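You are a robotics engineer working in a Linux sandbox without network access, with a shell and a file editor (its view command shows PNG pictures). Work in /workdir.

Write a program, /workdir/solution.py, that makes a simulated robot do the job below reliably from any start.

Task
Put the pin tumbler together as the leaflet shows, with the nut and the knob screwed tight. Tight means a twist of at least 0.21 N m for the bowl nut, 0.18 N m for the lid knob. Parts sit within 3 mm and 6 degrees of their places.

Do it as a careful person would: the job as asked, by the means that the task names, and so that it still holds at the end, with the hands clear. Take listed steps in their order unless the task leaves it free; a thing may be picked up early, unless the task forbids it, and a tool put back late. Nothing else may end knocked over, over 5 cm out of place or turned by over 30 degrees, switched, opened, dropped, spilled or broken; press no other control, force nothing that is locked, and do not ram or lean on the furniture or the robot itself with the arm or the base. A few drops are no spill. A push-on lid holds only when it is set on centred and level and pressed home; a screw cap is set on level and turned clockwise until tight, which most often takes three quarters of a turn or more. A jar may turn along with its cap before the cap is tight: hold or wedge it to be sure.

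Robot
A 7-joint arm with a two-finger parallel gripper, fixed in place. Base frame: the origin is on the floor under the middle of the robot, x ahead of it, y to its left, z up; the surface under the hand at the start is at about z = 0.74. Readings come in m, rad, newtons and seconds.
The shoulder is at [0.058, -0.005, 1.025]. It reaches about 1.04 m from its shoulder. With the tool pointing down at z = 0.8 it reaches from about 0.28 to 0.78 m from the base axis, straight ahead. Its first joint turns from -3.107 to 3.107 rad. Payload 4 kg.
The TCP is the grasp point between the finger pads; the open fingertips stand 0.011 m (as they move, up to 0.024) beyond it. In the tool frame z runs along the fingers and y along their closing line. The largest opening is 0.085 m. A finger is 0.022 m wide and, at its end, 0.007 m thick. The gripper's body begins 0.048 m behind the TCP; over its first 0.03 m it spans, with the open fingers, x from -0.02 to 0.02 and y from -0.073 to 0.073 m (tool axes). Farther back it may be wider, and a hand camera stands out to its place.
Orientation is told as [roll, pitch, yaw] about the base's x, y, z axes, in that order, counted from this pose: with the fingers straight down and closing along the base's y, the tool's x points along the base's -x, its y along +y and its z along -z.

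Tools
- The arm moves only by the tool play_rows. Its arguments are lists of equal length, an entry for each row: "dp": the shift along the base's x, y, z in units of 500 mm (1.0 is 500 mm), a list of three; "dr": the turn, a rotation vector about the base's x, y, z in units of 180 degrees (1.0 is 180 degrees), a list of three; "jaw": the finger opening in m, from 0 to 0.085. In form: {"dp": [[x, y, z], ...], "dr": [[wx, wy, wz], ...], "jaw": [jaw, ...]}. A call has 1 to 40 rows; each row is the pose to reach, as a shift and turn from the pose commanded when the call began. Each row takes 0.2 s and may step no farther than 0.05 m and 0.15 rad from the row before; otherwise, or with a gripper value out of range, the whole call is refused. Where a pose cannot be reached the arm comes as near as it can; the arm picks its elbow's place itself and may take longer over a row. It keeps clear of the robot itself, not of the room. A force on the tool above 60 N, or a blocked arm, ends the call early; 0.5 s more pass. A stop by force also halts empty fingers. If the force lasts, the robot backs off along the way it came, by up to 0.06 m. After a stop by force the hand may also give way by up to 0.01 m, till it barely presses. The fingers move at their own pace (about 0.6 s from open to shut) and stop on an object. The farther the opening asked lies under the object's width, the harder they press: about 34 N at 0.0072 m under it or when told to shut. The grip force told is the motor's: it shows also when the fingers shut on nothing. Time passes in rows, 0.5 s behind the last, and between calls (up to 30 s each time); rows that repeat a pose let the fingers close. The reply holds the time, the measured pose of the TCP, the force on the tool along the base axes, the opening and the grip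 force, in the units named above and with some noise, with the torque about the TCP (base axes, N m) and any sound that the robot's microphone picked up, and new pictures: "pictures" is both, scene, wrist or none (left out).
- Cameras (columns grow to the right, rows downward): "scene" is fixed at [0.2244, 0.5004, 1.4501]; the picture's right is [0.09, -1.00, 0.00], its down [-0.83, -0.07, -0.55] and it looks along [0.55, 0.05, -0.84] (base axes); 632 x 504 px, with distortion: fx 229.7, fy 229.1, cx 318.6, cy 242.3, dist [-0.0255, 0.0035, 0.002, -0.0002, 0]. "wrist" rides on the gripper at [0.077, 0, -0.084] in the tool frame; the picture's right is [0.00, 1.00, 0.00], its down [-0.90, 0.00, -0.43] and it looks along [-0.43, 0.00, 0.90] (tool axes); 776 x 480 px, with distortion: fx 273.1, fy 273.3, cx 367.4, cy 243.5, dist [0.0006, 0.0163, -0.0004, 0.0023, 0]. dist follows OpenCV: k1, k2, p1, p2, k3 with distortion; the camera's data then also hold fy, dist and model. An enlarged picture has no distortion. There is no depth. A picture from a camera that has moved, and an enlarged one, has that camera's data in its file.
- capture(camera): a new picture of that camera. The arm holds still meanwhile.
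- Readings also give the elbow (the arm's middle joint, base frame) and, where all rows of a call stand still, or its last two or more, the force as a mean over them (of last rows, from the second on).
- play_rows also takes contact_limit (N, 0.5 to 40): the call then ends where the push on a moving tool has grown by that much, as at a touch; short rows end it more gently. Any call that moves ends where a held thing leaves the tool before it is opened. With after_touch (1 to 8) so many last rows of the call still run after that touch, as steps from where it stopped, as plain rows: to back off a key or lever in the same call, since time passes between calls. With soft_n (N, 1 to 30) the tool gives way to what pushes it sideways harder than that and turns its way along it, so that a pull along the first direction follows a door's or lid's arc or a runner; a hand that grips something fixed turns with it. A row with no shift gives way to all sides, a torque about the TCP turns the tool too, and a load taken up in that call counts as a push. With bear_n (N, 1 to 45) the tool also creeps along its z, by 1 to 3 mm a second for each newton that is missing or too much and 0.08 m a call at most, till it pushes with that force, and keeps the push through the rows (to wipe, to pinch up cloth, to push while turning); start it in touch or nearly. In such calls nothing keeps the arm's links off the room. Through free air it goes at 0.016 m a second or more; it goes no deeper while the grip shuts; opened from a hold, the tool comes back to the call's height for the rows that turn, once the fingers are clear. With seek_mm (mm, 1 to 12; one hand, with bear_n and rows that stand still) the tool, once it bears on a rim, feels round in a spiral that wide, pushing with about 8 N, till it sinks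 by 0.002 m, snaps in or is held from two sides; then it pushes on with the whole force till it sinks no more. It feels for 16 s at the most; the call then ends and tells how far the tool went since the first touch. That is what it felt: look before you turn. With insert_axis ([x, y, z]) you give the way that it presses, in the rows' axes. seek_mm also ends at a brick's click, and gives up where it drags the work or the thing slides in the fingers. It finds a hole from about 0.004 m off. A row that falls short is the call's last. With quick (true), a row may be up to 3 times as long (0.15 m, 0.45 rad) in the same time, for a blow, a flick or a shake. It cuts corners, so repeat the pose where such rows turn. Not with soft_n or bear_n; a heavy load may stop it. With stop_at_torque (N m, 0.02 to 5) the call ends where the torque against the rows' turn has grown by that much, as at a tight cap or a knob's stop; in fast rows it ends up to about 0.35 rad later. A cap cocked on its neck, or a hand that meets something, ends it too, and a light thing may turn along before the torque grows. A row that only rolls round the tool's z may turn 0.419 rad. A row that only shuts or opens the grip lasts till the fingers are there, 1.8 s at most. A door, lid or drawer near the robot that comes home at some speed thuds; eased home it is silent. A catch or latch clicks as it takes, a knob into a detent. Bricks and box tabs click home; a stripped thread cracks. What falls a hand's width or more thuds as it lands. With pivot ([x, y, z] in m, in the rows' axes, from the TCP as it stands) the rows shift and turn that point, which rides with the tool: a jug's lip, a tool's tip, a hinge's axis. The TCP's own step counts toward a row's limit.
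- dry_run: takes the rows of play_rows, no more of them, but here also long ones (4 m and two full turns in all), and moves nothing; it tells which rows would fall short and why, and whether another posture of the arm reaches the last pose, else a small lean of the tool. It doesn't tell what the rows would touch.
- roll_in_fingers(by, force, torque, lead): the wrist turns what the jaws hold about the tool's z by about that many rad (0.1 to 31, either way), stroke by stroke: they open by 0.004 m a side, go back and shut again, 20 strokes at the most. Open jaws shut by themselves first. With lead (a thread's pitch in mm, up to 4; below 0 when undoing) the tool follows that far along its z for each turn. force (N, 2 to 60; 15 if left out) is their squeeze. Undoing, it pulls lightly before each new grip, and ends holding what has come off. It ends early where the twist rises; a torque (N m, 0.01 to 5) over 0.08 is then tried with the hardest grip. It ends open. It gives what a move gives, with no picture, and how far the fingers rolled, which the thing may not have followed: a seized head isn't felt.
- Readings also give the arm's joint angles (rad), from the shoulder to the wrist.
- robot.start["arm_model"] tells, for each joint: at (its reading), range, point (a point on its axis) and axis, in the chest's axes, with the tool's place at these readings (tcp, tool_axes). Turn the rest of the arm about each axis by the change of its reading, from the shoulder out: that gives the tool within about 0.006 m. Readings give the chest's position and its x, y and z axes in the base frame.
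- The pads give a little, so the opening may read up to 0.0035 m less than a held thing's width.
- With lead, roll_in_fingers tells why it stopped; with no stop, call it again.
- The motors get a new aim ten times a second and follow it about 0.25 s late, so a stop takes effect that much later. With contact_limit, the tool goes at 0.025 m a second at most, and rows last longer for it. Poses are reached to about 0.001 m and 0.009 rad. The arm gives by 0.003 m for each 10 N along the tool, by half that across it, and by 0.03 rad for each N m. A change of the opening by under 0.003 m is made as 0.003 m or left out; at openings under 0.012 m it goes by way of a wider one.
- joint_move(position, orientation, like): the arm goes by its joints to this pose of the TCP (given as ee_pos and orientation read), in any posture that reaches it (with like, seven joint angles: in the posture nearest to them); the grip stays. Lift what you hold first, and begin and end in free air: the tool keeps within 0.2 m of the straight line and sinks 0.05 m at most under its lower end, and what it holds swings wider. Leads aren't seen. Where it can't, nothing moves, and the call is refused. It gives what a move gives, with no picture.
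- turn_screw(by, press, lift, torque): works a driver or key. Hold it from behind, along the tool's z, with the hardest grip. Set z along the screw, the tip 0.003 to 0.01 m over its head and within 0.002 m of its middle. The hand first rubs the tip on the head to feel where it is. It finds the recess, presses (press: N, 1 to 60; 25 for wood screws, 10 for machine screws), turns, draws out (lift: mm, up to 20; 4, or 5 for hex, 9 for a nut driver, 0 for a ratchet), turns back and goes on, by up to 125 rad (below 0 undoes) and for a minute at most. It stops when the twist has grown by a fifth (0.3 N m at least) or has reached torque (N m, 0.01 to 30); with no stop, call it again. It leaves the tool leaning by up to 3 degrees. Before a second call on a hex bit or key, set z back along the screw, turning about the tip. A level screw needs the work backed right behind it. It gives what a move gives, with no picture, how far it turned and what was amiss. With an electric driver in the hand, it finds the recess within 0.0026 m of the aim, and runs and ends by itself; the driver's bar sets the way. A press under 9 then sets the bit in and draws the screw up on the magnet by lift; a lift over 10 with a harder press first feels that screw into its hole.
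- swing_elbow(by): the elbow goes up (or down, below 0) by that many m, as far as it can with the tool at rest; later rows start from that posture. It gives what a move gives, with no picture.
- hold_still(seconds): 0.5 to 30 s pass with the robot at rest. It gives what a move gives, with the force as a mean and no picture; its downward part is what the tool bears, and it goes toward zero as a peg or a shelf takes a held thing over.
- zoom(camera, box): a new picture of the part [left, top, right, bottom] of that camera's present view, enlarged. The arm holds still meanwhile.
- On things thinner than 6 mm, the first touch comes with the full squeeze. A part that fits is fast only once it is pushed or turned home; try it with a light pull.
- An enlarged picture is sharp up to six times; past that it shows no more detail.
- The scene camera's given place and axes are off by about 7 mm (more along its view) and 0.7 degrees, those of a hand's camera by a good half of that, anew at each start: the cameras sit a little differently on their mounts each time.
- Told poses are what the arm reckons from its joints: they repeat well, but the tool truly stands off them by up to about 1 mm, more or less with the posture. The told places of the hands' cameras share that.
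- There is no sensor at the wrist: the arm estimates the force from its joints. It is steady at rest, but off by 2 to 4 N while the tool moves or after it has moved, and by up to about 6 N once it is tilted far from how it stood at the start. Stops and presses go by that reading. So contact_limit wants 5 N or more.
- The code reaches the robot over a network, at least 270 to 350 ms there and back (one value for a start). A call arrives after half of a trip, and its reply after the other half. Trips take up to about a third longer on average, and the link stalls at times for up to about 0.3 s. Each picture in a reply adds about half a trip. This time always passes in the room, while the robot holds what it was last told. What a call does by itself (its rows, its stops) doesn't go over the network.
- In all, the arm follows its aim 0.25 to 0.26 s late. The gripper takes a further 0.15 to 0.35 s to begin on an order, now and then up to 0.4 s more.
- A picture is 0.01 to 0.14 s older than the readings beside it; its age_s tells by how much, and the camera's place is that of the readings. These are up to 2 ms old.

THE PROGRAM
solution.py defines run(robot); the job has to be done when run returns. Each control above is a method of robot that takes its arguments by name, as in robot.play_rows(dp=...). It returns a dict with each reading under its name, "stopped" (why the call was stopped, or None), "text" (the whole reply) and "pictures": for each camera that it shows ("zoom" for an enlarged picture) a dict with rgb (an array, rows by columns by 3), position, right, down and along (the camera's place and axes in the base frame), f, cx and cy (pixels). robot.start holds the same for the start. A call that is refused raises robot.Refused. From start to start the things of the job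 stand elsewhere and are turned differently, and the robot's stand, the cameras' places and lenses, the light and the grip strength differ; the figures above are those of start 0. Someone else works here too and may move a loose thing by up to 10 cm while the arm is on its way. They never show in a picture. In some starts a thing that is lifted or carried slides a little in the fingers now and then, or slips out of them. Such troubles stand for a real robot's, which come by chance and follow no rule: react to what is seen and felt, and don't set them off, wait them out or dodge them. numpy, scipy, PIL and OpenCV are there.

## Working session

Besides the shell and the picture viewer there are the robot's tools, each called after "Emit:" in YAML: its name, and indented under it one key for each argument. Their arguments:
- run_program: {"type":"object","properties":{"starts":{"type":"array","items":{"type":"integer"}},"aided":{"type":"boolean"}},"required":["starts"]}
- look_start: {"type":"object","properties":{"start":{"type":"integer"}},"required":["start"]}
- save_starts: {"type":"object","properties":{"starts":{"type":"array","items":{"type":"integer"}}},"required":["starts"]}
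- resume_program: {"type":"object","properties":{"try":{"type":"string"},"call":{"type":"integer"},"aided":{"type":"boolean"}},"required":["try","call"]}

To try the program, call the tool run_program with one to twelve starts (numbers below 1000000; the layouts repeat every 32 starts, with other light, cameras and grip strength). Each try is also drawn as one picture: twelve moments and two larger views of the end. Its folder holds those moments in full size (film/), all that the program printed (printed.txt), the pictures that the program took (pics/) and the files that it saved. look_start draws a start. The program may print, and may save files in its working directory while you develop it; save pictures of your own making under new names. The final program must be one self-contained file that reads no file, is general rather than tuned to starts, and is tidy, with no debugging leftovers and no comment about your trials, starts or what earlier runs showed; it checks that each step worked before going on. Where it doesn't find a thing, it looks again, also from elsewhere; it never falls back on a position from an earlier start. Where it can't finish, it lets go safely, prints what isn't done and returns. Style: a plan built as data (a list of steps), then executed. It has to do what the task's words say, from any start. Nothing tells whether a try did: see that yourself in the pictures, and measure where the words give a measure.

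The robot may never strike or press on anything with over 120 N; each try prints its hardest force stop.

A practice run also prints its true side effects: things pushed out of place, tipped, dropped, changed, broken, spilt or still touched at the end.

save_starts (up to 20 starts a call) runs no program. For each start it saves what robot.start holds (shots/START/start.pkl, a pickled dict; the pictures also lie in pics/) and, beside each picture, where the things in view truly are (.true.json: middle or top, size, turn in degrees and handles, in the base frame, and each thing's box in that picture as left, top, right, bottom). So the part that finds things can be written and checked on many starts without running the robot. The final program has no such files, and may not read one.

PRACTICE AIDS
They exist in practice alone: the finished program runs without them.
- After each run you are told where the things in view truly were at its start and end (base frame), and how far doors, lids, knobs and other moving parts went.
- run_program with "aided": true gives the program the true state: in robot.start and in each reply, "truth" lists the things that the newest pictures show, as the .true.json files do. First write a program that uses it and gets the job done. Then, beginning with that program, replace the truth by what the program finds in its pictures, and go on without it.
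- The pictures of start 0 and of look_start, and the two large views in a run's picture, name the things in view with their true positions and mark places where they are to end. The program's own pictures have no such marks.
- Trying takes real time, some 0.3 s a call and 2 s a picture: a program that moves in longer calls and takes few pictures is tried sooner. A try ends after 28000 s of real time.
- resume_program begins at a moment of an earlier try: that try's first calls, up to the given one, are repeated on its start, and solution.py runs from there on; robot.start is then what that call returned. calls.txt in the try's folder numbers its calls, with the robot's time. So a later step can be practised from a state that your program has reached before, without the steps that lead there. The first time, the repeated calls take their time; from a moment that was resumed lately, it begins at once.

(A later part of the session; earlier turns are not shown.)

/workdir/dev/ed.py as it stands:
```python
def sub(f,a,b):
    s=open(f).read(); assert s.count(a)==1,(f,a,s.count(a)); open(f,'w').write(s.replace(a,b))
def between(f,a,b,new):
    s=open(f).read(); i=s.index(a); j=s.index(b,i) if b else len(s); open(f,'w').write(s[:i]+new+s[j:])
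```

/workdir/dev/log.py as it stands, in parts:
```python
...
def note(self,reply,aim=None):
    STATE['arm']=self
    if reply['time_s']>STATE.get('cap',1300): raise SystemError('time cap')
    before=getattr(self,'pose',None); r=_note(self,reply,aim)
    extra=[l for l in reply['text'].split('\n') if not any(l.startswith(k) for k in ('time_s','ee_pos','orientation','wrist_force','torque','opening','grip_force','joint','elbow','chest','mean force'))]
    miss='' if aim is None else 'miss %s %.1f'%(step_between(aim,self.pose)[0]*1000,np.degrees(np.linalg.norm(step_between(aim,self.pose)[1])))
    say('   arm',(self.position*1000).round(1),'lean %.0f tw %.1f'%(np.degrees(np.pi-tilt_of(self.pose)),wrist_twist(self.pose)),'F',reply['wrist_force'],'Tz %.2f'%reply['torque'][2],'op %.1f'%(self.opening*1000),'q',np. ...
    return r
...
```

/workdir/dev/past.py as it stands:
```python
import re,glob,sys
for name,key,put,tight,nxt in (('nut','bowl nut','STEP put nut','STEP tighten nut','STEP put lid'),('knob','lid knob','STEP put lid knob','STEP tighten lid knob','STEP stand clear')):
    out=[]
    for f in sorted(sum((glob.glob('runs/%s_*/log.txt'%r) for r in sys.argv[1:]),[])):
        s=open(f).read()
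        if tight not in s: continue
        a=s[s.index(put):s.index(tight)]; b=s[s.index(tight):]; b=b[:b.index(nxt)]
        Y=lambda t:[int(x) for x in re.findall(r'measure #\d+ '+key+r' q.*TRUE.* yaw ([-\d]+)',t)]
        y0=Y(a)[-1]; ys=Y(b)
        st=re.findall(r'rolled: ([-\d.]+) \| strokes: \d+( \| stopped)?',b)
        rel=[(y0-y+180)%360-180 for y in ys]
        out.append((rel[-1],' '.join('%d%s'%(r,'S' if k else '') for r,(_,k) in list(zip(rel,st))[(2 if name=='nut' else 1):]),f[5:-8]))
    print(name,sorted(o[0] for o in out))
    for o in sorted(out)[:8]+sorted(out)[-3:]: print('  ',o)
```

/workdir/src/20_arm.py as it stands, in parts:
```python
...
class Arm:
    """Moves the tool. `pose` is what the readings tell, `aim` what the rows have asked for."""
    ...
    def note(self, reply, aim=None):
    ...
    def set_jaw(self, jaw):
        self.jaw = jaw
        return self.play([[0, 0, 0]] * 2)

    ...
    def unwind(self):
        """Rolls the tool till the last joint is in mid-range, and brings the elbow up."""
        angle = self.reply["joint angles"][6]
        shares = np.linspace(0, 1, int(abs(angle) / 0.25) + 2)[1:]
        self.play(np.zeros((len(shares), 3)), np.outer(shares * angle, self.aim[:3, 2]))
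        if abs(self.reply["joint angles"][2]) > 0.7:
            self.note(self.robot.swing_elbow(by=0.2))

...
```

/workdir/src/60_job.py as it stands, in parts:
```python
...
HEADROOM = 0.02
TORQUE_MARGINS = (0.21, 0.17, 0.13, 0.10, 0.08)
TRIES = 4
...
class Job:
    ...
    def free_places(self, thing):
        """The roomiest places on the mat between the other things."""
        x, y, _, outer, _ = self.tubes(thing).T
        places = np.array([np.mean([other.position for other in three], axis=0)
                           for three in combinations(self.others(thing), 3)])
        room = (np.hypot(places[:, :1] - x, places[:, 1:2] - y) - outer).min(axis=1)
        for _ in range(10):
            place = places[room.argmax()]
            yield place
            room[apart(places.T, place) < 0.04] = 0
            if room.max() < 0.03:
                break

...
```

Emit:
resume_program:
  try: "027_start19"
  call: 186
  aided: true

```text
start 19: the program ran to its end; ended at 657 s after 45 calls; force stops 0; side effects: none; picture: runs/032_start19/film.png
truly, at the start (base frame, m): coil spring middle [0.327, 0.247, 0.767], turned -36.0 degrees; coil spring middle [0.359, 0.223, 0.767], turned -36.0 degrees; coil spring middle [0.392, 0.2, 0.767], turned -36.0 degrees; coil spring middle [0.424, 0.176, 0.767], turned -36.0 degrees; motor deck middle [0.131, 0.478, 0.815], turned -105.0 degrees; tumbler bowl middle [0.283, 0.69, 0.782], turned -73.0 degrees; thick washer middle [0.461, 0.15, 0.756], turned -36.0 degrees; tumbler lid middle [0.596, 0.291, 0.751], turned -44.0 degrees; bowl nut middle [0.513, 0.112, 0.753], turned -36.0 degrees; lid knob middle [0.624, 0.114, 0.75], turned -23.0 degrees; spring board middle [0.428, 0.173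, 0.749], turned -36.0 degrees; tumbler base middle [0.438, 0.41, 0.771], turned -45.0 degrees
truly, at the end (base frame, m): coil spring middle [0.379, 0.411, 0.809], turned 46.0 degrees; motor deck middle [0.438, 0.41, 0.875], turned -136.0 degrees; tumbler bowl middle [0.438, 0.41, 0.874], turned -102.0 degrees; thick washer middle [0.439, 0.41, 0.896], turned 27.0 degrees; tumbler lid middle [0.596, 0.291, 0.751], turned -44.0 degrees; bowl nut middle [0.438, 0.41, 0.904], turned 19.0 degrees; lid knob middle [0.624, 0.114, 0.75], turned -23.0 degrees; tumbler base middle [0.438, 0.41, 0.771], turned -45.0 degrees; spring board middle [0.428, 0.173, 0.749], turned -36.0 degrees; leaflet middle [0.667, 0.629, 0.873], turned -45.0 degrees
bowl nut before [(14.0, 0.906), (-135.0, 0.875)]
0.05 [(40.0, 0.904), (-134.0, 0.875)] fingers rolled: 5.777 | strokes: 7 | stopped: the twist at the wrist rose to the torque asked for
0.05 [(38.0, 0.904), (-134.0, 0.875)] fingers rolled: 0.0 | strokes: 2 | stopped: the twist at the wrist rose to the torque asked for
0.1 [(36.0, 0.904), (-134.0, 0.875)] fingers rolled: 0.017 | strokes: 2 | stopped: the twist at the wrist rose to the torque asked for
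0.15 [(30.0, 0.904), (-134.0, 0.875)] fingers rolled: 0.035 | strokes: 2 | stopped: the twist at the wrist rose to the torque asked for
0.2 [(27.0, 0.904), (-134.0, 0.875)] fingers rolled: 0.035 | strokes: 2 | stopped: the twist at the wrist rose to the torque asked for
0.25 [(25.0, 0.904), (-134.0, 0.875)] fingers rolled: 0.035 | strokes: 2 | stopped: the twist at the wrist rose to the torque asked for
0.3 [(23.0, 0.904), (-135.0, 0.875)] fingers rolled: 0.035 | strokes: 2 | stopped: the twist at the wrist rose to the torque asked for
0.4 [(21.0, 0.904), (-136.0, 0.875)] fingers rolled: 0.192 | strokes: 2 | stopped: the twist at the wrist rose to the torque asked for
0.5 [(22.0, 0.904), (-135.0, 0.875)] fingers rolled: 0.838 | strokes: 2 | stopped: the twist at the wrist rose to the torque asked for
0.6 [(20.0, 0.904), (-136.0, 0.875)] fingers rolled: 2.007 | strokes: 2
0.8 [(19.0, 0.904), (-136.0, 0.875)] fingers rolled: 2.007 | strokes: 2
```

Emit:
resume_program:
  try: "027_start19"
  call: 244
  aided: true

```text
start 19: the program ran to its end; ended at 853 s after 45 calls; force stops 0; side effects: none; picture: runs/033_start19/film.png
truly, at the start (base frame, m): coil spring middle [0.327, 0.247, 0.767], turned -36.0 degrees; coil spring middle [0.359, 0.223, 0.767], turned -36.0 degrees; coil spring middle [0.392, 0.2, 0.767], turned -36.0 degrees; coil spring middle [0.424, 0.176, 0.767], turned -36.0 degrees; motor deck middle [0.131, 0.478, 0.815], turned -105.0 degrees; tumbler bowl middle [0.283, 0.69, 0.782], turned -73.0 degrees; thick washer middle [0.461, 0.15, 0.756], turned -36.0 degrees; tumbler lid middle [0.596, 0.291, 0.751], turned -44.0 degrees; bowl nut middle [0.513, 0.112, 0.753], turned -36.0 degrees; lid knob middle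 [0.624, 0.114, 0.75], turned -23.0 degrees; spring board middle [0.428, 0.173, 0.749], turned -36.0 degrees; tumbler base middle [0.438, 0.41, 0.771], turned -45.0 degrees
truly, at the end (base frame, m): coil spring middle [0.379, 0.411, 0.809], turned 45.0 degrees; motor deck middle [0.438, 0.41, 0.875], turned -136.0 degrees; tumbler bowl middle [0.438, 0.41, 0.874], turned -102.0 degrees; thick washer middle [0.439, 0.411, 0.896], turned 28.0 degrees; tumbler lid middle [0.438, 0.411, 0.921], turned -28.0 degrees; bowl nut middle [0.438, 0.41, 0.904], turned 22.0 degrees; lid knob middle [0.438, 0.41, 0.942], turned -46.0 degrees; tumbler base middle [0.438, 0.41, 0.771], turned -45.0 degrees; spring board middle [0.428, 0.173, 0.749], turned -36.0 degrees; leaflet middle [0.667, 0.629, 0.873], turned -45.0 degrees
lid knob before [(-167.0, 0.943), (-136.0, 0.875)]
0.05 [(15.0, 0.942), (-136.0, 0.875)] fingers rolled: 8.762 | strokes: 5 | stopped: the twist at the wrist rose to the torque asked for
0.05 [(13.0, 0.942), (-136.0, 0.875)] fingers rolled: 0.0 | strokes: 2 | stopped: the twist at the wrist rose to the torque asked for
0.1 [(12.0, 0.942), (-135.0, 0.875)] fingers rolled: 0.035 | strokes: 2 | stopped: the twist at the wrist rose to the torque asked for
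0.15 [(5.0, 0.942), (-135.0, 0.875)] fingers rolled: 0.035 | strokes: 2 | stopped: the twist at the wrist rose to the torque asked for
0.2 [(-5.0, 0.942), (-134.0, 0.875)] fingers rolled: 0.035 | strokes: 2 | stopped: the twist at the wrist rose to the torque asked for
0.25 [(-19.0, 0.942), (-134.0, 0.875)] fingers rolled: 0.035 | strokes: 2 | stopped: the twist at the wrist rose to the torque asked for
0.3 [(-25.0, 0.942), (-135.0, 0.875)] fingers rolled: 0.035 | strokes: 2 | stopped: the twist at the wrist rose to the torque asked for
0.4 [(-32.0, 0.942), (-134.0, 0.875)] fingers rolled: 0.192 | strokes: 2 | stopped: the twist at the wrist rose to the torque asked for
0.5 [(-37.0, 0.942), (-134.0, 0.875)] fingers rolled: 0.192 | strokes: 2 | stopped: the twist at the wrist rose to the torque asked for
0.6 [(-42.0, 0.942), (-134.0, 0.875)] fingers rolled: 0.192 | strokes: 2 | stopped: the twist at the wrist rose to the torque asked for
0.8 [(-46.0, 0.942), (-136.0, 0.875)] fingers rolled: 2.007 | strokes: 2
```

```bash
cd /workdir && cat > dev/probe.py <<'E'


def run(robot):
    knob = robot.start['ee_pos'][2] > .945
    name, lead = ('lid knob', 1.0) if knob else ('bowl nut', 1.5)
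    arm = Arm(robot); arm.jaw = 0.052 if knob else 0.048
    def seen():
        t = {x['name']: x for x in robot.capture(camera='wrist')['truth']}
        return t[name]['yaw'] - t['motor deck']['yaw']
    y0 = seen(); print(name, 'placed', y0)
    def roll(by, torque):
        r = arm.note(robot.roll_in_fingers(by=by, force=20, torque=torque, lead=lead))
        tail = r['text'][r['text'].index('fingers rolled'):].replace('\n', ' | ')[16:70]
        arm.set_jaw(arm.jaw); arm.unwind()
        print(torque, (y0 - seen() + 180) % 360 - 180, tail)
    for by in ((12., 11.) if knob else (12., 12., 11.5)): roll(by, .3)
    roll(6., .05)
    for torque in (.05, .1, .15, .2, .25, .3, .35, .4, .5, .6, .8, .8): roll(2., torque)
E
cat src/10_head.py src/20_arm.py dev/probe.py > solution.py; grep -B1 roll_in runs/027_start2[01]/calls.txt runs/027_start16/calls.txt | grep -v '^--' | cut -d/ -f2- | tr '\n' ';'
```

```text
027_start20/calls.txt-193 352.5 s play_rows;027_start20/calls.txt:194 417.2 s roll_in_fingers;027_start20/calls.txt-199 427.6 s play_rows;027_start20/calls.txt:200 492.4 s roll_in_fingers;027_start20/calls.txt-205 502.6 s play_rows;027_start20/calls.txt:206 546.5 s roll_in_fingers;027_start20/calls.txt-210 550.9 s play_rows;027_start20/calls.txt:211 563.8 s roll_in_fingers;027_start20/calls.txt-271 660.5 s play_rows;027_start20/calls.txt:272 724.9 s roll_in_fingers;027_start20/calls.txt-276 732.6 s play_rows;027_start20/calls.txt:277 790.8 s roll_in_fingers;027_start20/calls.txt-281 795.8 s play_rows;027_start20/calls.txt:282 809.1 s roll_in_fingers;027_start21/calls.txt-183 327.5 s play_rows;027_start21/calls.txt:184 391.6 s roll_in_fingers;027_start21/calls.txt-189 401.1 s play_rows;027_start21/calls.txt:190 465.1 s roll_in_fingers;027_start21/calls.txt-194 473.0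 s play_rows;027_start21/calls.txt:195 516.6 s roll_in_fingers;027_start21/calls.txt-199 521.5 s play_rows;027_start21/calls.txt:200 534.4 s roll_in_fingers;027_start21/calls.txt-247 614.3 s play_rows;027_start21/calls.txt:248 678.7 s roll_in_fingers;027_start21/calls.txt-252 686.5 s play_rows;027_start21/calls.txt:253 744.4 s roll_in_fingers;027_start21/calls.txt-257 749.3 s play_rows;027_start21/calls.txt:258 762.0 s roll_in_fingers;027_start16/calls.txt-184 324.8 s play_rows;027_start16/calls.txt:185 388.9 s roll_in_fingers;027_start16/calls.txt-189 396.0 s play_rows;027_start16/calls.txt:190 459.9 s roll_in_fingers;027_start16/calls.txt-194 466.8 s play_rows;027_start16/calls.txt:195 542.1 s roll_in_fingers;027_start16/calls.txt-199 548.7 s play_rows;027_start16/calls.txt:200 613.6 s roll_in_fingers;027_start16/calls.txt-204 618.1 s play_rows;027_start16/calls.txt:205 658.7 s roll_in_fingers;027_start16/calls.txt-209 663.4 s play_rows;027_start16/calls.txt:210 676.5 s roll_in_fingers;027_start16/calls.txt-255 750.5 s play_rows;027_start16/calls.txt:256 815.2 s roll_in_fingers;027_start16/calls.txt-260 822.4 s play_rows;027_start16/calls.txt:261 880.1 s roll_in_fingers;027_start16/calls.txt-265 884.6 s play_rows;027_start16/calls.txt:266 897.0 s roll_in_fingers;
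```

Emit:
resume_program:
  try: "027_start18"
  call: 183
  aided: true

```text
start 18: the program ran to its end; ended at 706 s after 66 calls; force stops 0; side effects: none; picture: runs/034_start18/film.png
truly, at the start (base frame, m): coil spring middle [0.462, 0.332, 0.767], turned -56.0 degrees; coil spring middle [0.484, 0.299, 0.767], turned -56.0 degrees; coil spring middle [0.506, 0.265, 0.767], turned -56.0 degrees; coil spring middle [0.529, 0.232, 0.767], turned -56.0 degrees; motor deck middle [0.21, 0.593, 0.815], turned -123.0 degrees; tumbler bowl middle [0.411, 0.728, 0.782], turned -132.0 degrees; thick washer middle [0.553, 0.195, 0.756], turned -56.0 degrees; tumbler lid middle [0.689, 0.32, 0.751], turned -45.0 degrees; bowl nut middle [0.589, 0.14, 0.753], turned -56.0 degrees; lid knob middle [0.763, 0.162, 0.75], turned 84.0 degrees; tumbler base middle [0.509, 0.481, 0.771], turned -45.0 degrees; spring board middle [0.531, 0.228, 0.749], turned -56.0 degrees
truly, at the end (base frame, m): coil spring middle [0.449, 0.482, 0.809], turned 48.0 degrees; coil spring middle [0.508, 0.422, 0.809], turned -136.0 degrees; motor deck middle [0.509, 0.481, 0.875], turned -136.0 degrees; tumbler bowl middle [0.509, 0.481, 0.874], turned -107.0 degrees; thick washer middle [0.509, 0.481, 0.896], turned 32.0 degrees; tumbler lid middle [0.689, 0.32, 0.751], turned -45.0 degrees; bowl nut middle [0.509, 0.481, 0.904], turned 24.0 degrees; lid knob middle [0.763, 0.162, 0.75], turned 84.0 degrees; tumbler base middle [0.509, 0.481, 0.771], turned -45.0 degrees; spring board middle [0.531, 0.228, 0.749], turned -56.0 degrees; leaflet middle [0.734, 0.718, 0.873], turned -46.0 degrees
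bowl nut placed 169.0
0.3 -31.0 12.008 | strokes: 5
0.3 -63.0 12.008 | strokes: 5
0.3 -124.0 11.502 | strokes: 5
0.05 0.0 1.99 | strokes: 3 | stopped: the twist at the wrist ro
0.05 0.0 0.017 | strokes: 2 | stopped: the twist at the wrist r
0.1 3.0 0.017 | strokes: 2 | stopped: the twist at the wrist r
0.15 5.0 0.035 | strokes: 2 | stopped: the twist at the wrist r
0.2 5.0 0.192 | strokes: 2 | stopped: the twist at the wrist r
0.25 6.0 0.035 | strokes: 2 | stopped: the twist at the wrist r
0.3 6.0 2.007 | strokes: 3
0.35 7.0 0.82 | strokes: 2 | stopped: the twist at the wrist ro
0.4 7.0 2.007 | strokes: 2
0.5 8.0 2.007 | strokes: 2
0.6 8.0 2.007 | strokes: 2
0.8 8.0 2.007 | strokes: 2
0.8 9.0 2.007 | strokes: 2
```

Emit:
resume_program:
  try: "027_start18"
  call: 259
  aided: true

```text
start 18: the program ran to its end; ended at 1048 s after 61 calls; force stops 0; side effects: none; picture: runs/035_start18/film.png
truly, at the start (base frame, m): coil spring middle [0.462, 0.332, 0.767], turned -56.0 degrees; coil spring middle [0.484, 0.299, 0.767], turned -56.0 degrees; coil spring middle [0.506, 0.265, 0.767], turned -56.0 degrees; coil spring middle [0.529, 0.232, 0.767], turned -56.0 degrees; motor deck middle [0.21, 0.593, 0.815], turned -123.0 degrees; tumbler bowl middle [0.411, 0.728, 0.782], turned -132.0 degrees; thick washer middle [0.553, 0.195, 0.756], turned -56.0 degrees; tumbler lid middle [0.689, 0.32, 0.751], turned -45.0 degrees; bowl nut middle [0.589, 0.14, 0.753], turned -56.0 degrees; lid knob middle [0.763, 0.162, 0.75], turned 84.0 degrees; tumbler base middle [0.509, 0.481, 0.771], turned -45.0 degrees; spring board middle [0.531, 0.228, 0.749], turned -56.0 degrees
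truly, at the end (base frame, m): coil spring middle [0.45, 0.482, 0.809], turned 45.0 degrees; coil spring middle [0.508, 0.422, 0.809], turned -136.0 degrees; motor deck middle [0.509, 0.481, 0.875], turned -136.0 degrees; tumbler bowl middle [0.509, 0.481, 0.874], turned -107.0 degrees; thick washer middle [0.509, 0.481, 0.896], turned 32.0 degrees; tumbler lid middle [0.508, 0.482, 0.921], turned -24.0 degrees; bowl nut middle [0.509, 0.481, 0.904], turned 24.0 degrees; lid knob middle [0.509, 0.481, 0.942], turned 73.0 degrees; tumbler base middle [0.509, 0.481, 0.771], turned -45.0 degrees; spring board middle [0.531, 0.228, 0.749], turned -56.0 degrees; leaflet middle [0.734, 0.718, 0.873], turned -46.0 degrees
lid knob placed 256.0
0.3 -33.0 12.008 | strokes: 5
0.3 -118.0 10.996 | strokes: 5
0.05 -2.0 1.85 | strokes: 3 | stopped: the twist at the wrist ro
0.05 -3.0 0.0 | strokes: 2 | stopped: the twist at the wrist ros
0.1 2.0 0.035 | strokes: 2 | stopped: the twist at the wrist r
0.15 12.0 0.035 | strokes: 2 | stopped: the twist at the wrist r
0.2 26.0 0.035 | strokes: 2 | stopped: the twist at the wrist r
0.25 33.0 0.035 | strokes: 2 | stopped: the twist at the wrist r
0.3 36.0 0.035 | strokes: 2 | stopped: the twist at the wrist r
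0.35 42.0 0.192 | strokes: 2 | stopped: the twist at the wrist r
0.4 43.0 1.78 | strokes: 4 | stopped: the twist at the wrist ro
0.5 44.0 2.007 | strokes: 2
0.6 46.0 2.007 | strokes: 2
0.8 46.0 2.007 | strokes: 2
0.8 47.0 2.007 | strokes: 2
```

Emit:
resume_program:
  try: "027_start19"
  call: 176
  aided: true

```text
start 19: the program ran to its end; ended at 674 s after 65 calls; force stops 0; side effects: none; picture: runs/036_start19/film.png
truly, at the start (base frame, m): coil spring middle [0.327, 0.247, 0.767], turned -36.0 degrees; coil spring middle [0.359, 0.223, 0.767], turned -36.0 degrees; coil spring middle [0.392, 0.2, 0.767], turned -36.0 degrees; coil spring middle [0.424, 0.176, 0.767], turned -36.0 degrees; motor deck middle [0.131, 0.478, 0.815], turned -105.0 degrees; tumbler bowl middle [0.283, 0.69, 0.782], turned -73.0 degrees; thick washer middle [0.461, 0.15, 0.756], turned -36.0 degrees; tumbler lid middle [0.596, 0.291, 0.751], turned -44.0 degrees; bowl nut middle [0.513, 0.112, 0.753], turned -36.0 degrees; lid knob middle [0.624, 0.114, 0.75], turned -23.0 degrees; spring board middle [0.428, 0.173, 0.749], turned -36.0 degrees; tumbler base middle [0.438, 0.41, 0.771], turned -45.0 degrees
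truly, at the end (base frame, m): coil spring middle [0.379, 0.411, 0.809], turned 46.0 degrees; motor deck middle [0.438, 0.41, 0.875], turned -136.0 degrees; tumbler bowl middle [0.438, 0.41, 0.874], turned -102.0 degrees; thick washer middle [0.439, 0.41, 0.896], turned 27.0 degrees; tumbler lid middle [0.596, 0.291, 0.751], turned -44.0 degrees; bowl nut middle [0.438, 0.41, 0.904], turned 19.0 degrees; lid knob middle [0.624, 0.114, 0.75], turned -23.0 degrees; tumbler base middle [0.438, 0.41, 0.771], turned -45.0 degrees; spring board middle [0.428, 0.173, 0.749], turned -36.0 degrees; leaflet middle [0.667, 0.629, 0.873], turned -45.0 degrees
bowl nut placed 169.0
0.3 -32.0 12.008 | strokes: 5
0.3 -64.0 12.008 | strokes: 5
0.3 -131.0 11.502 | strokes: 5
0.05 -12.0 1.972 | strokes: 3 | stopped: the twist at the wrist r
0.05 -8.0 0.035 | strokes: 2 | stopped: the twist at the wrist r
0.1 -2.0 0.017 | strokes: 2 | stopped: the twist at the wrist r
0.15 4.0 0.035 | strokes: 2 | stopped: the twist at the wrist r
0.2 7.0 0.035 | strokes: 2 | stopped: the twist at the wrist r
0.25 10.0 0.209 | strokes: 2 | stopped: the twist at the wrist r
0.3 11.0 0.209 | strokes: 2 | stopped: the twist at the wrist r
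0.35 11.0 0.297 | strokes: 2 | stopped: the twist at the wrist r
0.4 12.0 0.297 | strokes: 2 | stopped: the twist at the wrist r
0.5 12.0 0.297 | strokes: 2 | stopped: the twist at the wrist r
0.6 13.0 2.007 | strokes: 2
0.8 14.0 2.007 | strokes: 2
0.8 14.0 2.007 | strokes: 2
```

Emit:
resume_program:
  try: "027_start19"
  call: 239
  aided: true

```text
start 19: the program ran to its end; ended at 884 s after 61 calls; force stops 0; side effects: none; picture: runs/037_start19/film.png
truly, at the start (base frame, m): coil spring middle [0.327, 0.247, 0.767], turned -36.0 degrees; coil spring middle [0.359, 0.223, 0.767], turned -36.0 degrees; coil spring middle [0.392, 0.2, 0.767], turned -36.0 degrees; coil spring middle [0.424, 0.176, 0.767], turned -36.0 degrees; motor deck middle [0.131, 0.478, 0.815], turned -105.0 degrees; tumbler bowl middle [0.283, 0.69, 0.782], turned -73.0 degrees; thick washer middle [0.461, 0.15, 0.756], turned -36.0 degrees; tumbler lid middle [0.596, 0.291, 0.751], turned -44.0 degrees; bowl nut middle [0.513, 0.112, 0.753], turned -36.0 degrees; lid knob middle [0.624, 0.114, 0.75], turned -23.0 degrees; spring board middle [0.428, 0.173, 0.749], turned -36.0 degrees; tumbler base middle [0.438, 0.41, 0.771], turned -45.0 degrees
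truly, at the end (base frame, m): motor deck middle [0.438, 0.41, 0.875], turned -136.0 degrees; tumbler bowl middle [0.438, 0.41, 0.874], turned -102.0 degrees; thick washer middle [0.439, 0.41, 0.896], turned 28.0 degrees; tumbler lid middle [0.438, 0.411, 0.921], turned -28.0 degrees; bowl nut middle [0.438, 0.41, 0.904], turned 22.0 degrees; lid knob middle [0.438, 0.41, 0.942], turned -48.0 degrees; tumbler base middle [0.438, 0.41, 0.771], turned -45.0 degrees; spring board middle [0.428, 0.173, 0.749], turned -36.0 degrees; leaflet middle [0.667, 0.629, 0.873], turned -45.0 degrees
lid knob placed 150.0
0.3 -31.0 12.008 | strokes: 5
0.3 -123.0 10.996 | strokes: 5
0.05 -5.0 1.972 | strokes: 3 | stopped: the twist at the wrist r
0.05 -1.0 0.017 | strokes: 2 | stopped: the twist at the wrist r
0.1 4.0 0.035 | strokes: 2 | stopped: the twist at the wrist r
0.15 12.0 0.035 | strokes: 2 | stopped: the twist at the wrist r
0.2 23.0 0.035 | strokes: 2 | stopped: the twist at the wrist r
0.25 35.0 0.035 | strokes: 2 | stopped: the twist at the wrist r
0.3 43.0 0.035 | strokes: 2 | stopped: the twist at the wrist r
0.35 50.0 0.192 | strokes: 2 | stopped: the twist at the wrist r
0.4 51.0 0.192 | strokes: 2 | stopped: the twist at the wrist r
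0.5 55.0 0.192 | strokes: 2 | stopped: the twist at the wrist r
0.6 59.0 0.192 | strokes: 2 | stopped: the twist at the wrist r
0.8 61.0 2.007 | strokes: 2
0.8 62.0 2.007 | strokes: 2
```

```bash
cd /workdir && python - <<'E'
exec(open('dev/ed.py').read())
sub('src/60_job.py','TORQUE_MARGINS = (0.21, 0.17, 0.13, 0.10, 0.08)','TORQUE_MARGINS = (0.27, 0.21, 0.17, 0.13, 0.10, 0.08)')
sub('src/60_job.py','''        for _ in range(10):
            turns =''','''        for _ in range(2 * len(margins) + 1):
            turns =''')
sub('dev/log.py',"'op %.1f'%(self.opening*1000),","'op %.1f'%(self.opening*1000),'g %.0f'%reply['grip_force'],")
sub('dev/log.py',"STATE.get('cap',1300)","STATE.get('cap',1800)")
E
cat src/*.py dev/log.py > solution.py
```

```text
(no output)
```

Emit:
run_program:
  starts: [70,74,163,169,170,171,172,173,174,175,48,50]
  aided: true

```text
start 70: the program ran to its end; ended at 932 s after 295 calls; force stops 0; side effects: none; picture: runs/038_start70/film.png
truly, at the start (base frame, m): coil spring middle [0.527, 0.202, 0.767], turned -46.0 degrees; coil spring middle [0.555, 0.174, 0.767], turned -46.0 degrees; coil spring middle [0.583, 0.145, 0.767], turned -46.0 degrees; coil spring middle [0.611, 0.117, 0.767], turned -46.0 degrees; motor deck middle [0.26, 0.462, 0.815], turned -115.0 degrees; tumbler bowl middle [0.388, 0.626, 0.782], turned -42.0 degrees; thick washer middle [0.643, 0.084, 0.756], turned -46.0 degrees; tumbler lid middle [0.734, 0.32, 0.751], turned 138.0 degrees; bowl nut middle [0.688, 0.038, 0.753], turned -46.0 degrees; lid knob middle [0.876, 0.18, 0.75], turned 107.0 degrees; spring board middle [0.615, 0.113, 0.749], turned -46.0 degrees
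truly, at the end (base frame, m): coil spring middle [0.604, 0.446, 0.809], turned 44.0 degrees; coil spring middle [0.545, 0.386, 0.809], turned 44.0 degrees; motor deck middle [0.545, 0.446, 0.875], turned -134.0 degrees; tumbler bowl middle [0.545, 0.446, 0.874], turned -46.0 degrees; thick washer middle [0.544, 0.446, 0.896], turned 24.0 degrees; tumbler lid middle [0.546, 0.446, 0.921], turned 158.0 degrees; bowl nut middle [0.545, 0.446, 0.904], turned 18.0 degrees; lid knob middle [0.545, 0.446, 0.942], turned 97.0 degrees; spring board middle [0.615, 0.113, 0.749], turned -46.0 degrees
The pin tumbler is put together.

start 74: the program ran to its end; ended at 882 s after 277 calls; force stops 0; side effects: none; picture: runs/038_start74/film.png
truly, at the start (base frame, m): coil spring middle [0.476, 0.166, 0.767], turned -43.0 degrees; coil spring middle [0.505, 0.139, 0.767], turned -43.0 degrees; coil spring middle [0.535, 0.112, 0.767], turned -43.0 degrees; coil spring middle [0.564, 0.085, 0.767], turned -43.0 degrees; motor deck middle [0.219, 0.401, 0.815], turned -11.0 degrees; tumbler bowl middle [0.327, 0.59, 0.782], turned -47.0 degrees; thick washer middle [0.597, 0.054, 0.756], turned -43.0 degrees; tumbler lid middle [0.693, 0.205, 0.751], turned -53.0 degrees; bowl nut middle [0.645, 0.01, 0.753], turned -43.0 degrees; lid knob middle [0.807, 0.025, 0.75], turned 37.0 degrees; spring board middle [0.568, 0.081, 0.749], turned -43.0 degrees
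truly, at the end (base frame, m): coil spring middle [0.568, 0.34, 0.809], turned 38.0 degrees; coil spring middle [0.45, 0.339, 0.809], turned 44.0 degrees; coil spring middle [0.509, 0.28, 0.809], turned 27.0 degrees; motor deck middle [0.509, 0.34, 0.875], turned -44.0 degrees; tumbler bowl middle [0.509, 0.34, 0.874], turned -84.0 degrees; thick washer middle [0.509, 0.339, 0.896], turned 21.0 degrees; tumbler lid middle [0.509, 0.339, 0.921], turned -33.0 degrees; bowl nut middle [0.509, 0.34, 0.904], turned 12.0 degrees; lid knob middle [0.509, 0.34, 0.942], turned 28.0 degrees; spring board middle [0.568, 0.081, 0.749], turned -43.0 degrees; tumbler base middle [0.509, 0.34, 0.771], turned -45.0 degrees
The pin tumbler is put together.

start 163: the program ran to its end; ended at 818 s after 262 calls; force stops 0; side effects: none; picture: runs/038_start163/film.png
truly, at the start (base frame, m): coil spring middle [0.402, 0.229, 0.767], turned -44.0 degrees; coil spring middle [0.431, 0.201, 0.767], turned -44.0 degrees; coil spring middle [0.459, 0.174, 0.767], turned -44.0 degrees; coil spring middle [0.488, 0.146, 0.767], turned -44.0 degrees; motor deck middle [0.155, 0.52, 0.815], turned 36.0 degrees; tumbler bowl middle [0.347, 0.784, 0.782], turned -40.0 degrees; thick washer middle [0.52, 0.114, 0.756], turned -44.0 degrees; tumbler lid middle [0.642, 0.248, 0.751], turned 16.0 degrees; bowl nut middle [0.567, 0.069, 0.753], turned -44.0 degrees; lid knob middle [0.769, 0.094, 0.75], turned -85.0 degrees; spring board middle [0.491, 0.142, 0.749], turned -44.0 degrees; tumbler base middle [0.438, 0.41, 0.771], turned -45.0 degrees; leaflet middle [0.672, 0.582, 0.873], turned -49.0 degrees
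truly, at the end (base frame, m): coil spring middle [0.498, 0.411, 0.809], turned 46.0 degrees; coil spring middle [0.379, 0.41, 0.809], turned 48.0 degrees; coil spring middle [0.439, 0.351, 0.809], turned 45.0 degrees; motor deck middle [0.438, 0.41, 0.875], turned 46.0 degrees; tumbler bowl middle [0.438, 0.41, 0.874], turned -37.0 degrees; thick washer middle [0.438, 0.411, 0.896], turned 29.0 degrees; tumbler lid middle [0.438, 0.411, 0.921], turned 41.0 degrees; bowl nut middle [0.438, 0.41, 0.904], turned 19.0 degrees; lid knob middle [0.438, 0.41, 0.942], turned -94.0 degrees; spring board middle [0.491, 0.142, 0.749], turned -44.0 degrees
The pin tumbler is put together.

start 169: the program ran to its end; ended at 894 s after 280 calls; force stops 0; side effects: none; picture: runs/038_start169/film.png
truly, at the start (base frame, m): coil spring middle [0.533, 0.175, 0.767], turned -43.0 degrees; coil spring middle [0.562, 0.148, 0.767], turned -43.0 degrees; coil spring middle [0.591, 0.121, 0.767], turned -43.0 degrees; coil spring middle [0.62, 0.093, 0.767], turned -43.0 degrees; motor deck middle [0.334, 0.429, 0.815], turned 131.0 degrees; tumbler bowl middle [0.39, 0.67, 0.782], turned -119.0 degrees; thick washer middle [0.653, 0.063, 0.756], turned -43.0 degrees; tumbler lid middle [0.824, 0.282, 0.751], turned -101.0 degrees; bowl nut middle [0.7, 0.018, 0.753], turned -43.0 degrees; lid knob middle [0.803, 0.016, 0.75], turned -159.0 degrees; spring board middle [0.624, 0.09, 0.749], turned -43.0 degrees; tumbler base middle [0.58, 0.41, 0.771], turned -45.0 degrees
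truly, at the end (base frame, m): coil spring middle [0.52, 0.41, 0.809], turned 45.0 degrees; coil spring middle [0.58, 0.351, 0.809], turned 35.0 degrees; motor deck middle [0.58, 0.41, 0.875], turned 136.0 degrees; tumbler bowl middle [0.579, 0.411, 0.874], turned -131.0 degrees; thick washer middle [0.58, 0.41, 0.896], turned 21.0 degrees; tumbler lid middle [0.579, 0.411, 0.921], turned -81.0 degrees; bowl nut middle [0.58, 0.41, 0.904], turned 12.0 degrees; lid knob middle [0.58, 0.41, 0.942], turned -165.0 degrees; spring board middle [0.624, 0.09, 0.749], turned -43.0 degrees; tumbler base middle [0.58, 0.41, 0.771], turned -45.0 degrees
The pin tumbler is put together.

start 170: the program ran to its end; ended at 786 s after 258 calls; force stops 0; side effects: none; picture: runs/038_start170/film.png
truly, at the start (base frame, m): coil spring middle [0.476, 0.166, 0.767], turned -43.0 degrees; coil spring middle [0.505, 0.139, 0.767], turned -43.0 degrees; coil spring middle [0.535, 0.112, 0.767], turned -43.0 degrees; coil spring middle [0.564, 0.085, 0.767], turned -43.0 degrees; motor deck middle [0.219, 0.401, 0.815], turned -11.0 degrees; tumbler bowl middle [0.327, 0.59, 0.782], turned -47.0 degrees; thick washer middle [0.597, 0.054, 0.756], turned -43.0 degrees; tumbler lid middle [0.693, 0.205, 0.751], turned -53.0 degrees; bowl nut middle [0.645, 0.01, 0.753], turned -43.0 degrees; lid knob middle [0.807, 0.025, 0.75], turned 37.0 degrees; spring board middle [0.568, 0.081, 0.749], turned -43.0 degrees; tumbler base middle [0.509, 0.34, 0.771], turned -45.0 degrees
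truly, at the end (base frame, m): coil spring middle [0.568, 0.34, 0.809], turned 38.0 degrees; coil spring middle [0.51, 0.28, 0.809], turned 21.0 degrees; motor deck middle [0.509, 0.339, 0.875], turned -44.0 degrees; tumbler bowl middle [0.509, 0.339, 0.874], turned -85.0 degrees; thick washer middle [0.509, 0.34, 0.896], turned 20.0 degrees; tumbler lid middle [0.51, 0.339, 0.921], turned -38.0 degrees; bowl nut middle [0.509, 0.339, 0.904], turned 13.0 degrees; lid knob middle [0.509, 0.339, 0.942], turned 29.0 degrees; spring board middle [0.568, 0.081, 0.749], turned -43.0 degrees; tumbler base middle [0.509, 0.34, 0.771], turned -45.0 degrees
The pin tumbler is put together.

start 171: the program ran to its end; ended at 780 s after 255 calls; force stops 0; side effects: none; picture: runs/038_start171/film.png
truly, at the start (base frame, m): coil spring middle [0.495, 0.091, 0.767], turned -47.0 degrees; coil spring middle [0.523, 0.062, 0.767], turned -47.0 degrees; coil spring middle [0.55, 0.033, 0.767], turned -47.0 degrees; coil spring middle [0.577, 0.004, 0.767], turned -47.0 degrees; motor deck middle [0.278, 0.374, 0.815], turned -47.0 degrees; tumbler bowl middle [0.315, 0.633, 0.782], turned -37.0 degrees; thick washer middle [0.608, -0.029, 0.756], turned -47.0 degrees; tumbler lid middle [0.657, 0.176, 0.751], turned 124.0 degrees; bowl nut middle [0.653, -0.077, 0.753], turned -47.0 degrees; lid knob middle [0.733, -0.024, 0.75], turned -20.0 degrees; tumbler base middle [0.509, 0.339, 0.771], turned -45.0 degrees
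truly, at the end (base frame, m): coil spring middle [0.569, 0.34, 0.809], turned 37.0 degrees; coil spring middle [0.51, 0.28, 0.809], turned 28.0 degrees; motor deck middle [0.509, 0.339, 0.875], turned -44.0 degrees; tumbler bowl middle [0.509, 0.339, 0.874], turned -72.0 degrees; thick washer middle [0.51, 0.34, 0.896], turned 23.0 degrees; tumbler lid middle [0.51, 0.34, 0.921], turned 148.0 degrees; bowl nut middle [0.509, 0.339, 0.904], turned 13.0 degrees; lid knob middle [0.509, 0.339, 0.942], turned -29.0 degrees; spring board middle [0.581, 0.0, 0.749], turned -47.0 degrees; tumbler base middle [0.509, 0.339, 0.771], turned -45.0 degrees
The pin tumbler is put together.

start 172: the program ran to its end; ended at 804 s after 276 calls; force stops 0; side effects: none; picture: runs/038_start172/film.png
truly, at the start (base frame, m): coil spring middle [0.52, 0.239, 0.767], turned -39.0 degrees; coil spring middle [0.551, 0.213, 0.767], turned -39.0 degrees; coil spring middle [0.582, 0.188, 0.767], turned -39.0 degrees; coil spring middle [0.613, 0.163, 0.767], turned -39.0 degrees; motor deck middle [0.311, 0.469, 0.815], turned 121.0 degrees; tumbler bowl middle [0.486, 0.62, 0.782], turned -86.0 degrees; thick washer middle [0.648, 0.135, 0.756], turned -39.0 degrees; tumbler lid middle [0.833, 0.276, 0.751], turned -52.0 degrees; bowl nut middle [0.699, 0.094, 0.753], turned -39.0 degrees; lid knob middle [0.843, 0.069, 0.75], turned 0.0 degrees; tumbler base middle [0.615, 0.375, 0.771], turned -45.0 degrees; spring board middle [0.617, 0.16, 0.749], turned -39.0 degrees
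truly, at the end (base frame, m): coil spring middle [0.556, 0.374, 0.809], turned 23.0 degrees; coil spring middle [0.616, 0.316, 0.809], turned 34.0 degrees; motor deck middle [0.615, 0.375, 0.875], turned 136.0 degrees; tumbler bowl middle [0.615, 0.375, 0.874], turned -119.0 degrees; thick washer middle [0.615, 0.375, 0.896], turned 19.0 degrees; tumbler lid middle [0.616, 0.375, 0.921], turned -33.0 degrees; bowl nut middle [0.615, 0.375, 0.904], turned 10.0 degrees; lid knob middle [0.615, 0.375, 0.942], turned -20.0 degrees; spring board middle [0.617, 0.16, 0.749], turned -39.0 degrees; tumbler base middle [0.615, 0.375, 0.771], turned -45.0 degrees
The pin tumbler is put together.

start 173: the program ran to its end; ended at 752 s after 257 calls; force stops 0; side effects: none; picture: runs/038_start173/film.png
truly, at the start (base frame, m): coil spring middle [0.534, 0.204, 0.767], turned -44.0 degrees; coil spring middle [0.563, 0.176, 0.767], turned -44.0 degrees; coil spring middle [0.592, 0.148, 0.767], turned -44.0 degrees; coil spring middle [0.621, 0.121, 0.767], turned -44.0 degrees; motor deck middle [0.327, 0.495, 0.815], turned 179.0 degrees; tumbler bowl middle [0.525, 0.796, 0.782], turned 64.0 degrees; thick washer middle [0.653, 0.09, 0.756], turned -44.0 degrees; tumbler lid middle [0.75, 0.262, 0.751], turned -11.0 degrees; bowl nut middle [0.701, 0.045, 0.753], turned -44.0 degrees; lid knob middle [0.824, 0.081, 0.75], turned -52.0 degrees; tumbler base middle [0.58, 0.41, 0.771], turned -45.0 degrees; spring board middle [0.625, 0.117, 0.749], turned -44.0 degrees
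truly, at the end (base frame, m): coil spring middle [0.521, 0.41, 0.809], turned 42.0 degrees; coil spring middle [0.58, 0.351, 0.809], turned 36.0 degrees; motor deck middle [0.58, 0.41, 0.875], turned 136.0 degrees; tumbler bowl middle [0.58, 0.41, 0.874], turned 65.0 degrees; thick washer middle [0.58, 0.41, 0.896], turned 25.0 degrees; tumbler lid middle [0.58, 0.41, 0.921], turned 8.0 degrees; bowl nut middle [0.58, 0.41, 0.904], turned 7.0 degrees; lid knob middle [0.58, 0.41, 0.942], turned -72.0 degrees; spring board middle [0.624, 0.117, 0.749], turned -44.0 degrees; tumbler base middle [0.58, 0.41, 0.771], turned -45.0 degrees
The pin tumbler is put together.

start 174: the program ran to its end; ended at 780 s after 268 calls; force stops 0; side effects: none; picture: runs/038_start174/film.png
truly, at the start (base frame, m): coil spring middle [0.57, 0.127, 0.767], turned -41.0 degrees; coil spring middle [0.6, 0.101, 0.767], turned -41.0 degrees; coil spring middle [0.63, 0.074, 0.767], turned -41.0 degrees; coil spring middle [0.66, 0.048, 0.767], turned -41.0 degrees; motor deck middle [0.285, 0.401, 0.815], turned -5.0 degrees; tumbler bowl middle [0.457, 0.573, 0.782], turned -134.0 degrees; thick washer middle [0.694, 0.018, 0.756], turned -41.0 degrees; tumbler lid middle [0.743, 0.218, 0.751], turned -47.0 degrees; bowl nut middle [0.743, -0.025, 0.753], turned -41.0 degrees; lid knob middle [0.876, 0.119, 0.75], turned -141.0 degrees
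truly, at the end (base frame, m): coil spring middle [0.52, 0.339, 0.809], turned 36.0 degrees; coil spring middle [0.58, 0.28, 0.809], turned 28.0 degrees; motor deck middle [0.58, 0.34, 0.875], turned -44.0 degrees; tumbler bowl middle [0.58, 0.34, 0.874], turned -162.0 degrees; thick washer middle [0.58, 0.34, 0.896], turned 18.0 degrees; tumbler lid middle [0.581, 0.34, 0.921], turned -30.0 degrees; bowl nut middle [0.58, 0.34, 0.904], turned 5.0 degrees; lid knob middle [0.58, 0.34, 0.942], turned -169.0 degrees; spring board middle [0.664, 0.045, 0.749], turned -41.0 degrees; tumbler base middle [0.58, 0.34, 0.771], turned -45.0 degrees
put spring 2: the spring has slipped out of the fingers
The pin tumbler is put together.

start 175: the program ran to its end; ended at 747 s after 257 calls; force stops 0; side effects: none; picture: runs/038_start175/film.png
truly, at the start (base frame, m): coil spring middle [0.371, 0.222, 0.767], turned -42.0 degrees; coil spring middle [0.401, 0.195, 0.767], turned -42.0 degrees; coil spring middle [0.43, 0.169, 0.767], turned -42.0 degrees; coil spring middle [0.46, 0.142, 0.767], turned -42.0 degrees; motor deck middle [0.193, 0.415, 0.815], turned -132.0 degrees; tumbler bowl middle [0.341, 0.562, 0.782], turned -37.0 degrees; thick washer middle [0.494, 0.112, 0.756], turned -42.0 degrees; tumbler lid middle [0.608, 0.231, 0.751], turned 135.0 degrees; bowl nut middle [0.542, 0.068, 0.753], turned -42.0 degrees; lid knob middle [0.711, 0.091, 0.75], turned -142.0 degrees; tumbler base middle [0.474, 0.375, 0.771], turned -45.0 degrees
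truly, at the end (base frame, m): coil spring middle [0.533, 0.375, 0.809], turned 36.0 degrees; coil spring middle [0.474, 0.316, 0.809], turned 40.0 degrees; motor deck middle [0.474, 0.375, 0.875], turned -134.0 degrees; tumbler bowl middle [0.473, 0.375, 0.874], turned -64.0 degrees; thick washer middle [0.473, 0.375, 0.896], turned 25.0 degrees; tumbler lid middle [0.474, 0.375, 0.921], turned 153.0 degrees; bowl nut middle [0.474, 0.375, 0.904], turned 17.0 degrees; lid knob middle [0.474, 0.375, 0.942], turned -160.0 degrees; spring board middle [0.464, 0.138, 0.749], turned -42.0 degrees; tumbler base middle [0.474, 0.375, 0.771], turned -45.0 degrees
The pin tumbler is put together.

start 48: the program ran to its end; ended at 738 s after 256 calls; force stops 0; side effects: none; picture: runs/038_start48/film.png
truly, at the start (base frame, m): coil spring middle [0.555, 0.226, 0.767], turned -49.0 degrees; coil spring middle [0.581, 0.195, 0.767], turned -49.0 degrees; coil spring middle [0.607, 0.165, 0.767], turned -49.0 degrees; coil spring middle [0.633, 0.135, 0.767], turned -49.0 degrees; motor deck middle [0.375, 0.368, 0.815], turned -82.0 degrees; tumbler bowl middle [0.494, 0.599, 0.782], turned -130.0 degrees; thick washer middle [0.662, 0.101, 0.756], turned -49.0 degrees; tumbler lid middle [0.826, 0.231, 0.751], turned -126.0 degrees; bowl nut middle [0.705, 0.051, 0.753], turned -49.0 degrees; lid knob middle [0.927, 0.119, 0.75], turned 111.0 degrees
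truly, at the end (base frame, m): coil spring middle [0.591, 0.339, 0.809], turned 28.0 degrees; coil spring middle [0.651, 0.28, 0.809], turned 28.0 degrees; motor deck middle [0.65, 0.34, 0.875], turned -134.0 degrees; tumbler bowl middle [0.65, 0.34, 0.874], turned -147.0 degrees; thick washer middle [0.65, 0.34, 0.896], turned 15.0 degrees; tumbler lid middle [0.65, 0.34, 0.921], turned -112.0 degrees; bowl nut middle [0.65, 0.34, 0.904], turned 1.0 degrees; lid knob middle [0.65, 0.34, 0.942], turned 89.0 degrees; spring board middle [0.636, 0.131, 0.749], turned -49.0 degrees; tumbler base middle [0.65, 0.34, 0.771], turned -45.0 degrees
The pin tumbler is put together.

start 50: the program ran to its end; ended at 868 s after 281 calls; force stops 0; side effects: none; picture: runs/038_start50/film.png
truly, at the start (base frame, m): coil spring middle [0.462, 0.332, 0.767], turned -56.0 degrees; coil spring middle [0.484, 0.299, 0.767], turned -56.0 degrees; coil spring middle [0.507, 0.265, 0.767], turned -56.0 degrees; coil spring middle [0.529, 0.232, 0.767], turned -56.0 degrees; motor deck middle [0.21, 0.593, 0.815], turned -123.0 degrees; tumbler bowl middle [0.411, 0.728, 0.782], turned -132.0 degrees; thick washer middle [0.554, 0.194, 0.756], turned -56.0 degrees; tumbler lid middle [0.689, 0.32, 0.751], turned -45.0 degrees; bowl nut middle [0.589, 0.14, 0.753], turned -56.0 degrees; lid knob middle [0.763, 0.162, 0.75], turned 84.0 degrees; tumbler base middle [0.509, 0.481, 0.771], turned -45.0 degrees; spring board middle [0.531, 0.228, 0.749], turned -56.0 degrees
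truly, at the end (base frame, m): coil spring middle [0.568, 0.481, 0.809], turned -135.0 degrees; coil spring middle [0.45, 0.48, 0.809], turned 46.0 degrees; coil spring middle [0.51, 0.422, 0.809], turned -135.0 degrees; motor deck middle [0.509, 0.481, 0.875], turned -134.0 degrees; tumbler bowl middle [0.509, 0.481, 0.874], turned -178.0 degrees; thick washer middle [0.51, 0.481, 0.896], turned 34.0 degrees; tumbler lid middle [0.509, 0.482, 0.921], turned -26.0 degrees; bowl nut middle [0.509, 0.481, 0.904], turned 18.0 degrees; lid knob middle [0.509, 0.481, 0.942], turned 69.0 degrees; spring board middle [0.531, 0.228, 0.749], turned -56.0 degrees
The pin tumbler is put together.
```

```bash
cd /workdir && ls && ls src && python dev/past.py 038 2>&1 | tail -30; python dev/anom.py 038 2>&1 | tail -40
```

```text
dev
pics
runs
shots
solution.py
src
src_v15
start0
10_head.py
20_arm.py
30_see.py
35_spot.py
40_parts.py
50_grip.py
60_job.py
nut [12, 12, 12, 12, 13, 13, 13, 13, 13, 13, 14, 15]
   (12, '10S 12 12S', '038_start170')
   (12, '12S 12S', '038_start174')
   (12, '9 10S 11 12 12S', '038_start70')
   (12, '9S 11 12 12S', '038_start172')
   (13, '10S 12 13S', '038_start171')
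   (13, '12S 13S', '038_start175')
   (13, '12S 13S', '038_start48')
   (13, '13S 13S', '038_start173')
   (13, '9 11 12 13 13S 13S', '038_start74')
   (14, '12S 13 14S', '038_start163')
   (15, '14 15S 15S', '038_start50')
knob [38, 43, 46, 46, 47, 47, 48, 49, 50, 51, 52, 54]
   (38, '39S 38S', '038_start70')
   (43, '43S 43S', '038_start169')
   (46, '46S 46S', '038_start170')
   (46, '46S 46S', '038_start74')
   (47, '36S 47S', '038_start172')
   (47, '47S 47S', '038_start48')
   (48, '42S 48S', '038_start163')
   (49, '49S 49S', '038_start50')
   (51, '46S 51S', '038_start173')
   (52, '45S 52S', '038_start174')
   (54, '46S 54S', '038_start175')
038_start163 Fmax 6 put motor deck | 
038_start169 Fmax 6 put motor deck | 
038_start170 Fmax 5 put motor deck | bowl slid 7.
038_start171 Fmax 6 put motor deck | 
038_start172 Fmax 8 put motor deck | washer slid -4.4 ; MOVED lid knob in put lid knob ; lid knob #81 None q0.03
038_start173 Fmax 8 put motor deck | 
038_start174 Fmax 6 put motor deck | 
038_start175 Fmax 5 put motor deck | 
038_start48 Fmax 7 put motor deck | 
038_start50 Fmax 8 put motor deck | MOVED tumbler bowl in put bowl ; bowl #49 None q0.12 ; bowl #52 None q0.36 ; put bowl:22 calls
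038_start70 Fmax 8 put bowl | MOVED tumbler bowl in put bowl ; bowl #49 None q0.21 ; bowl #52 None q0.39 ; put bowl:22 calls
038_start74 Fmax 6 put motor deck | 
```

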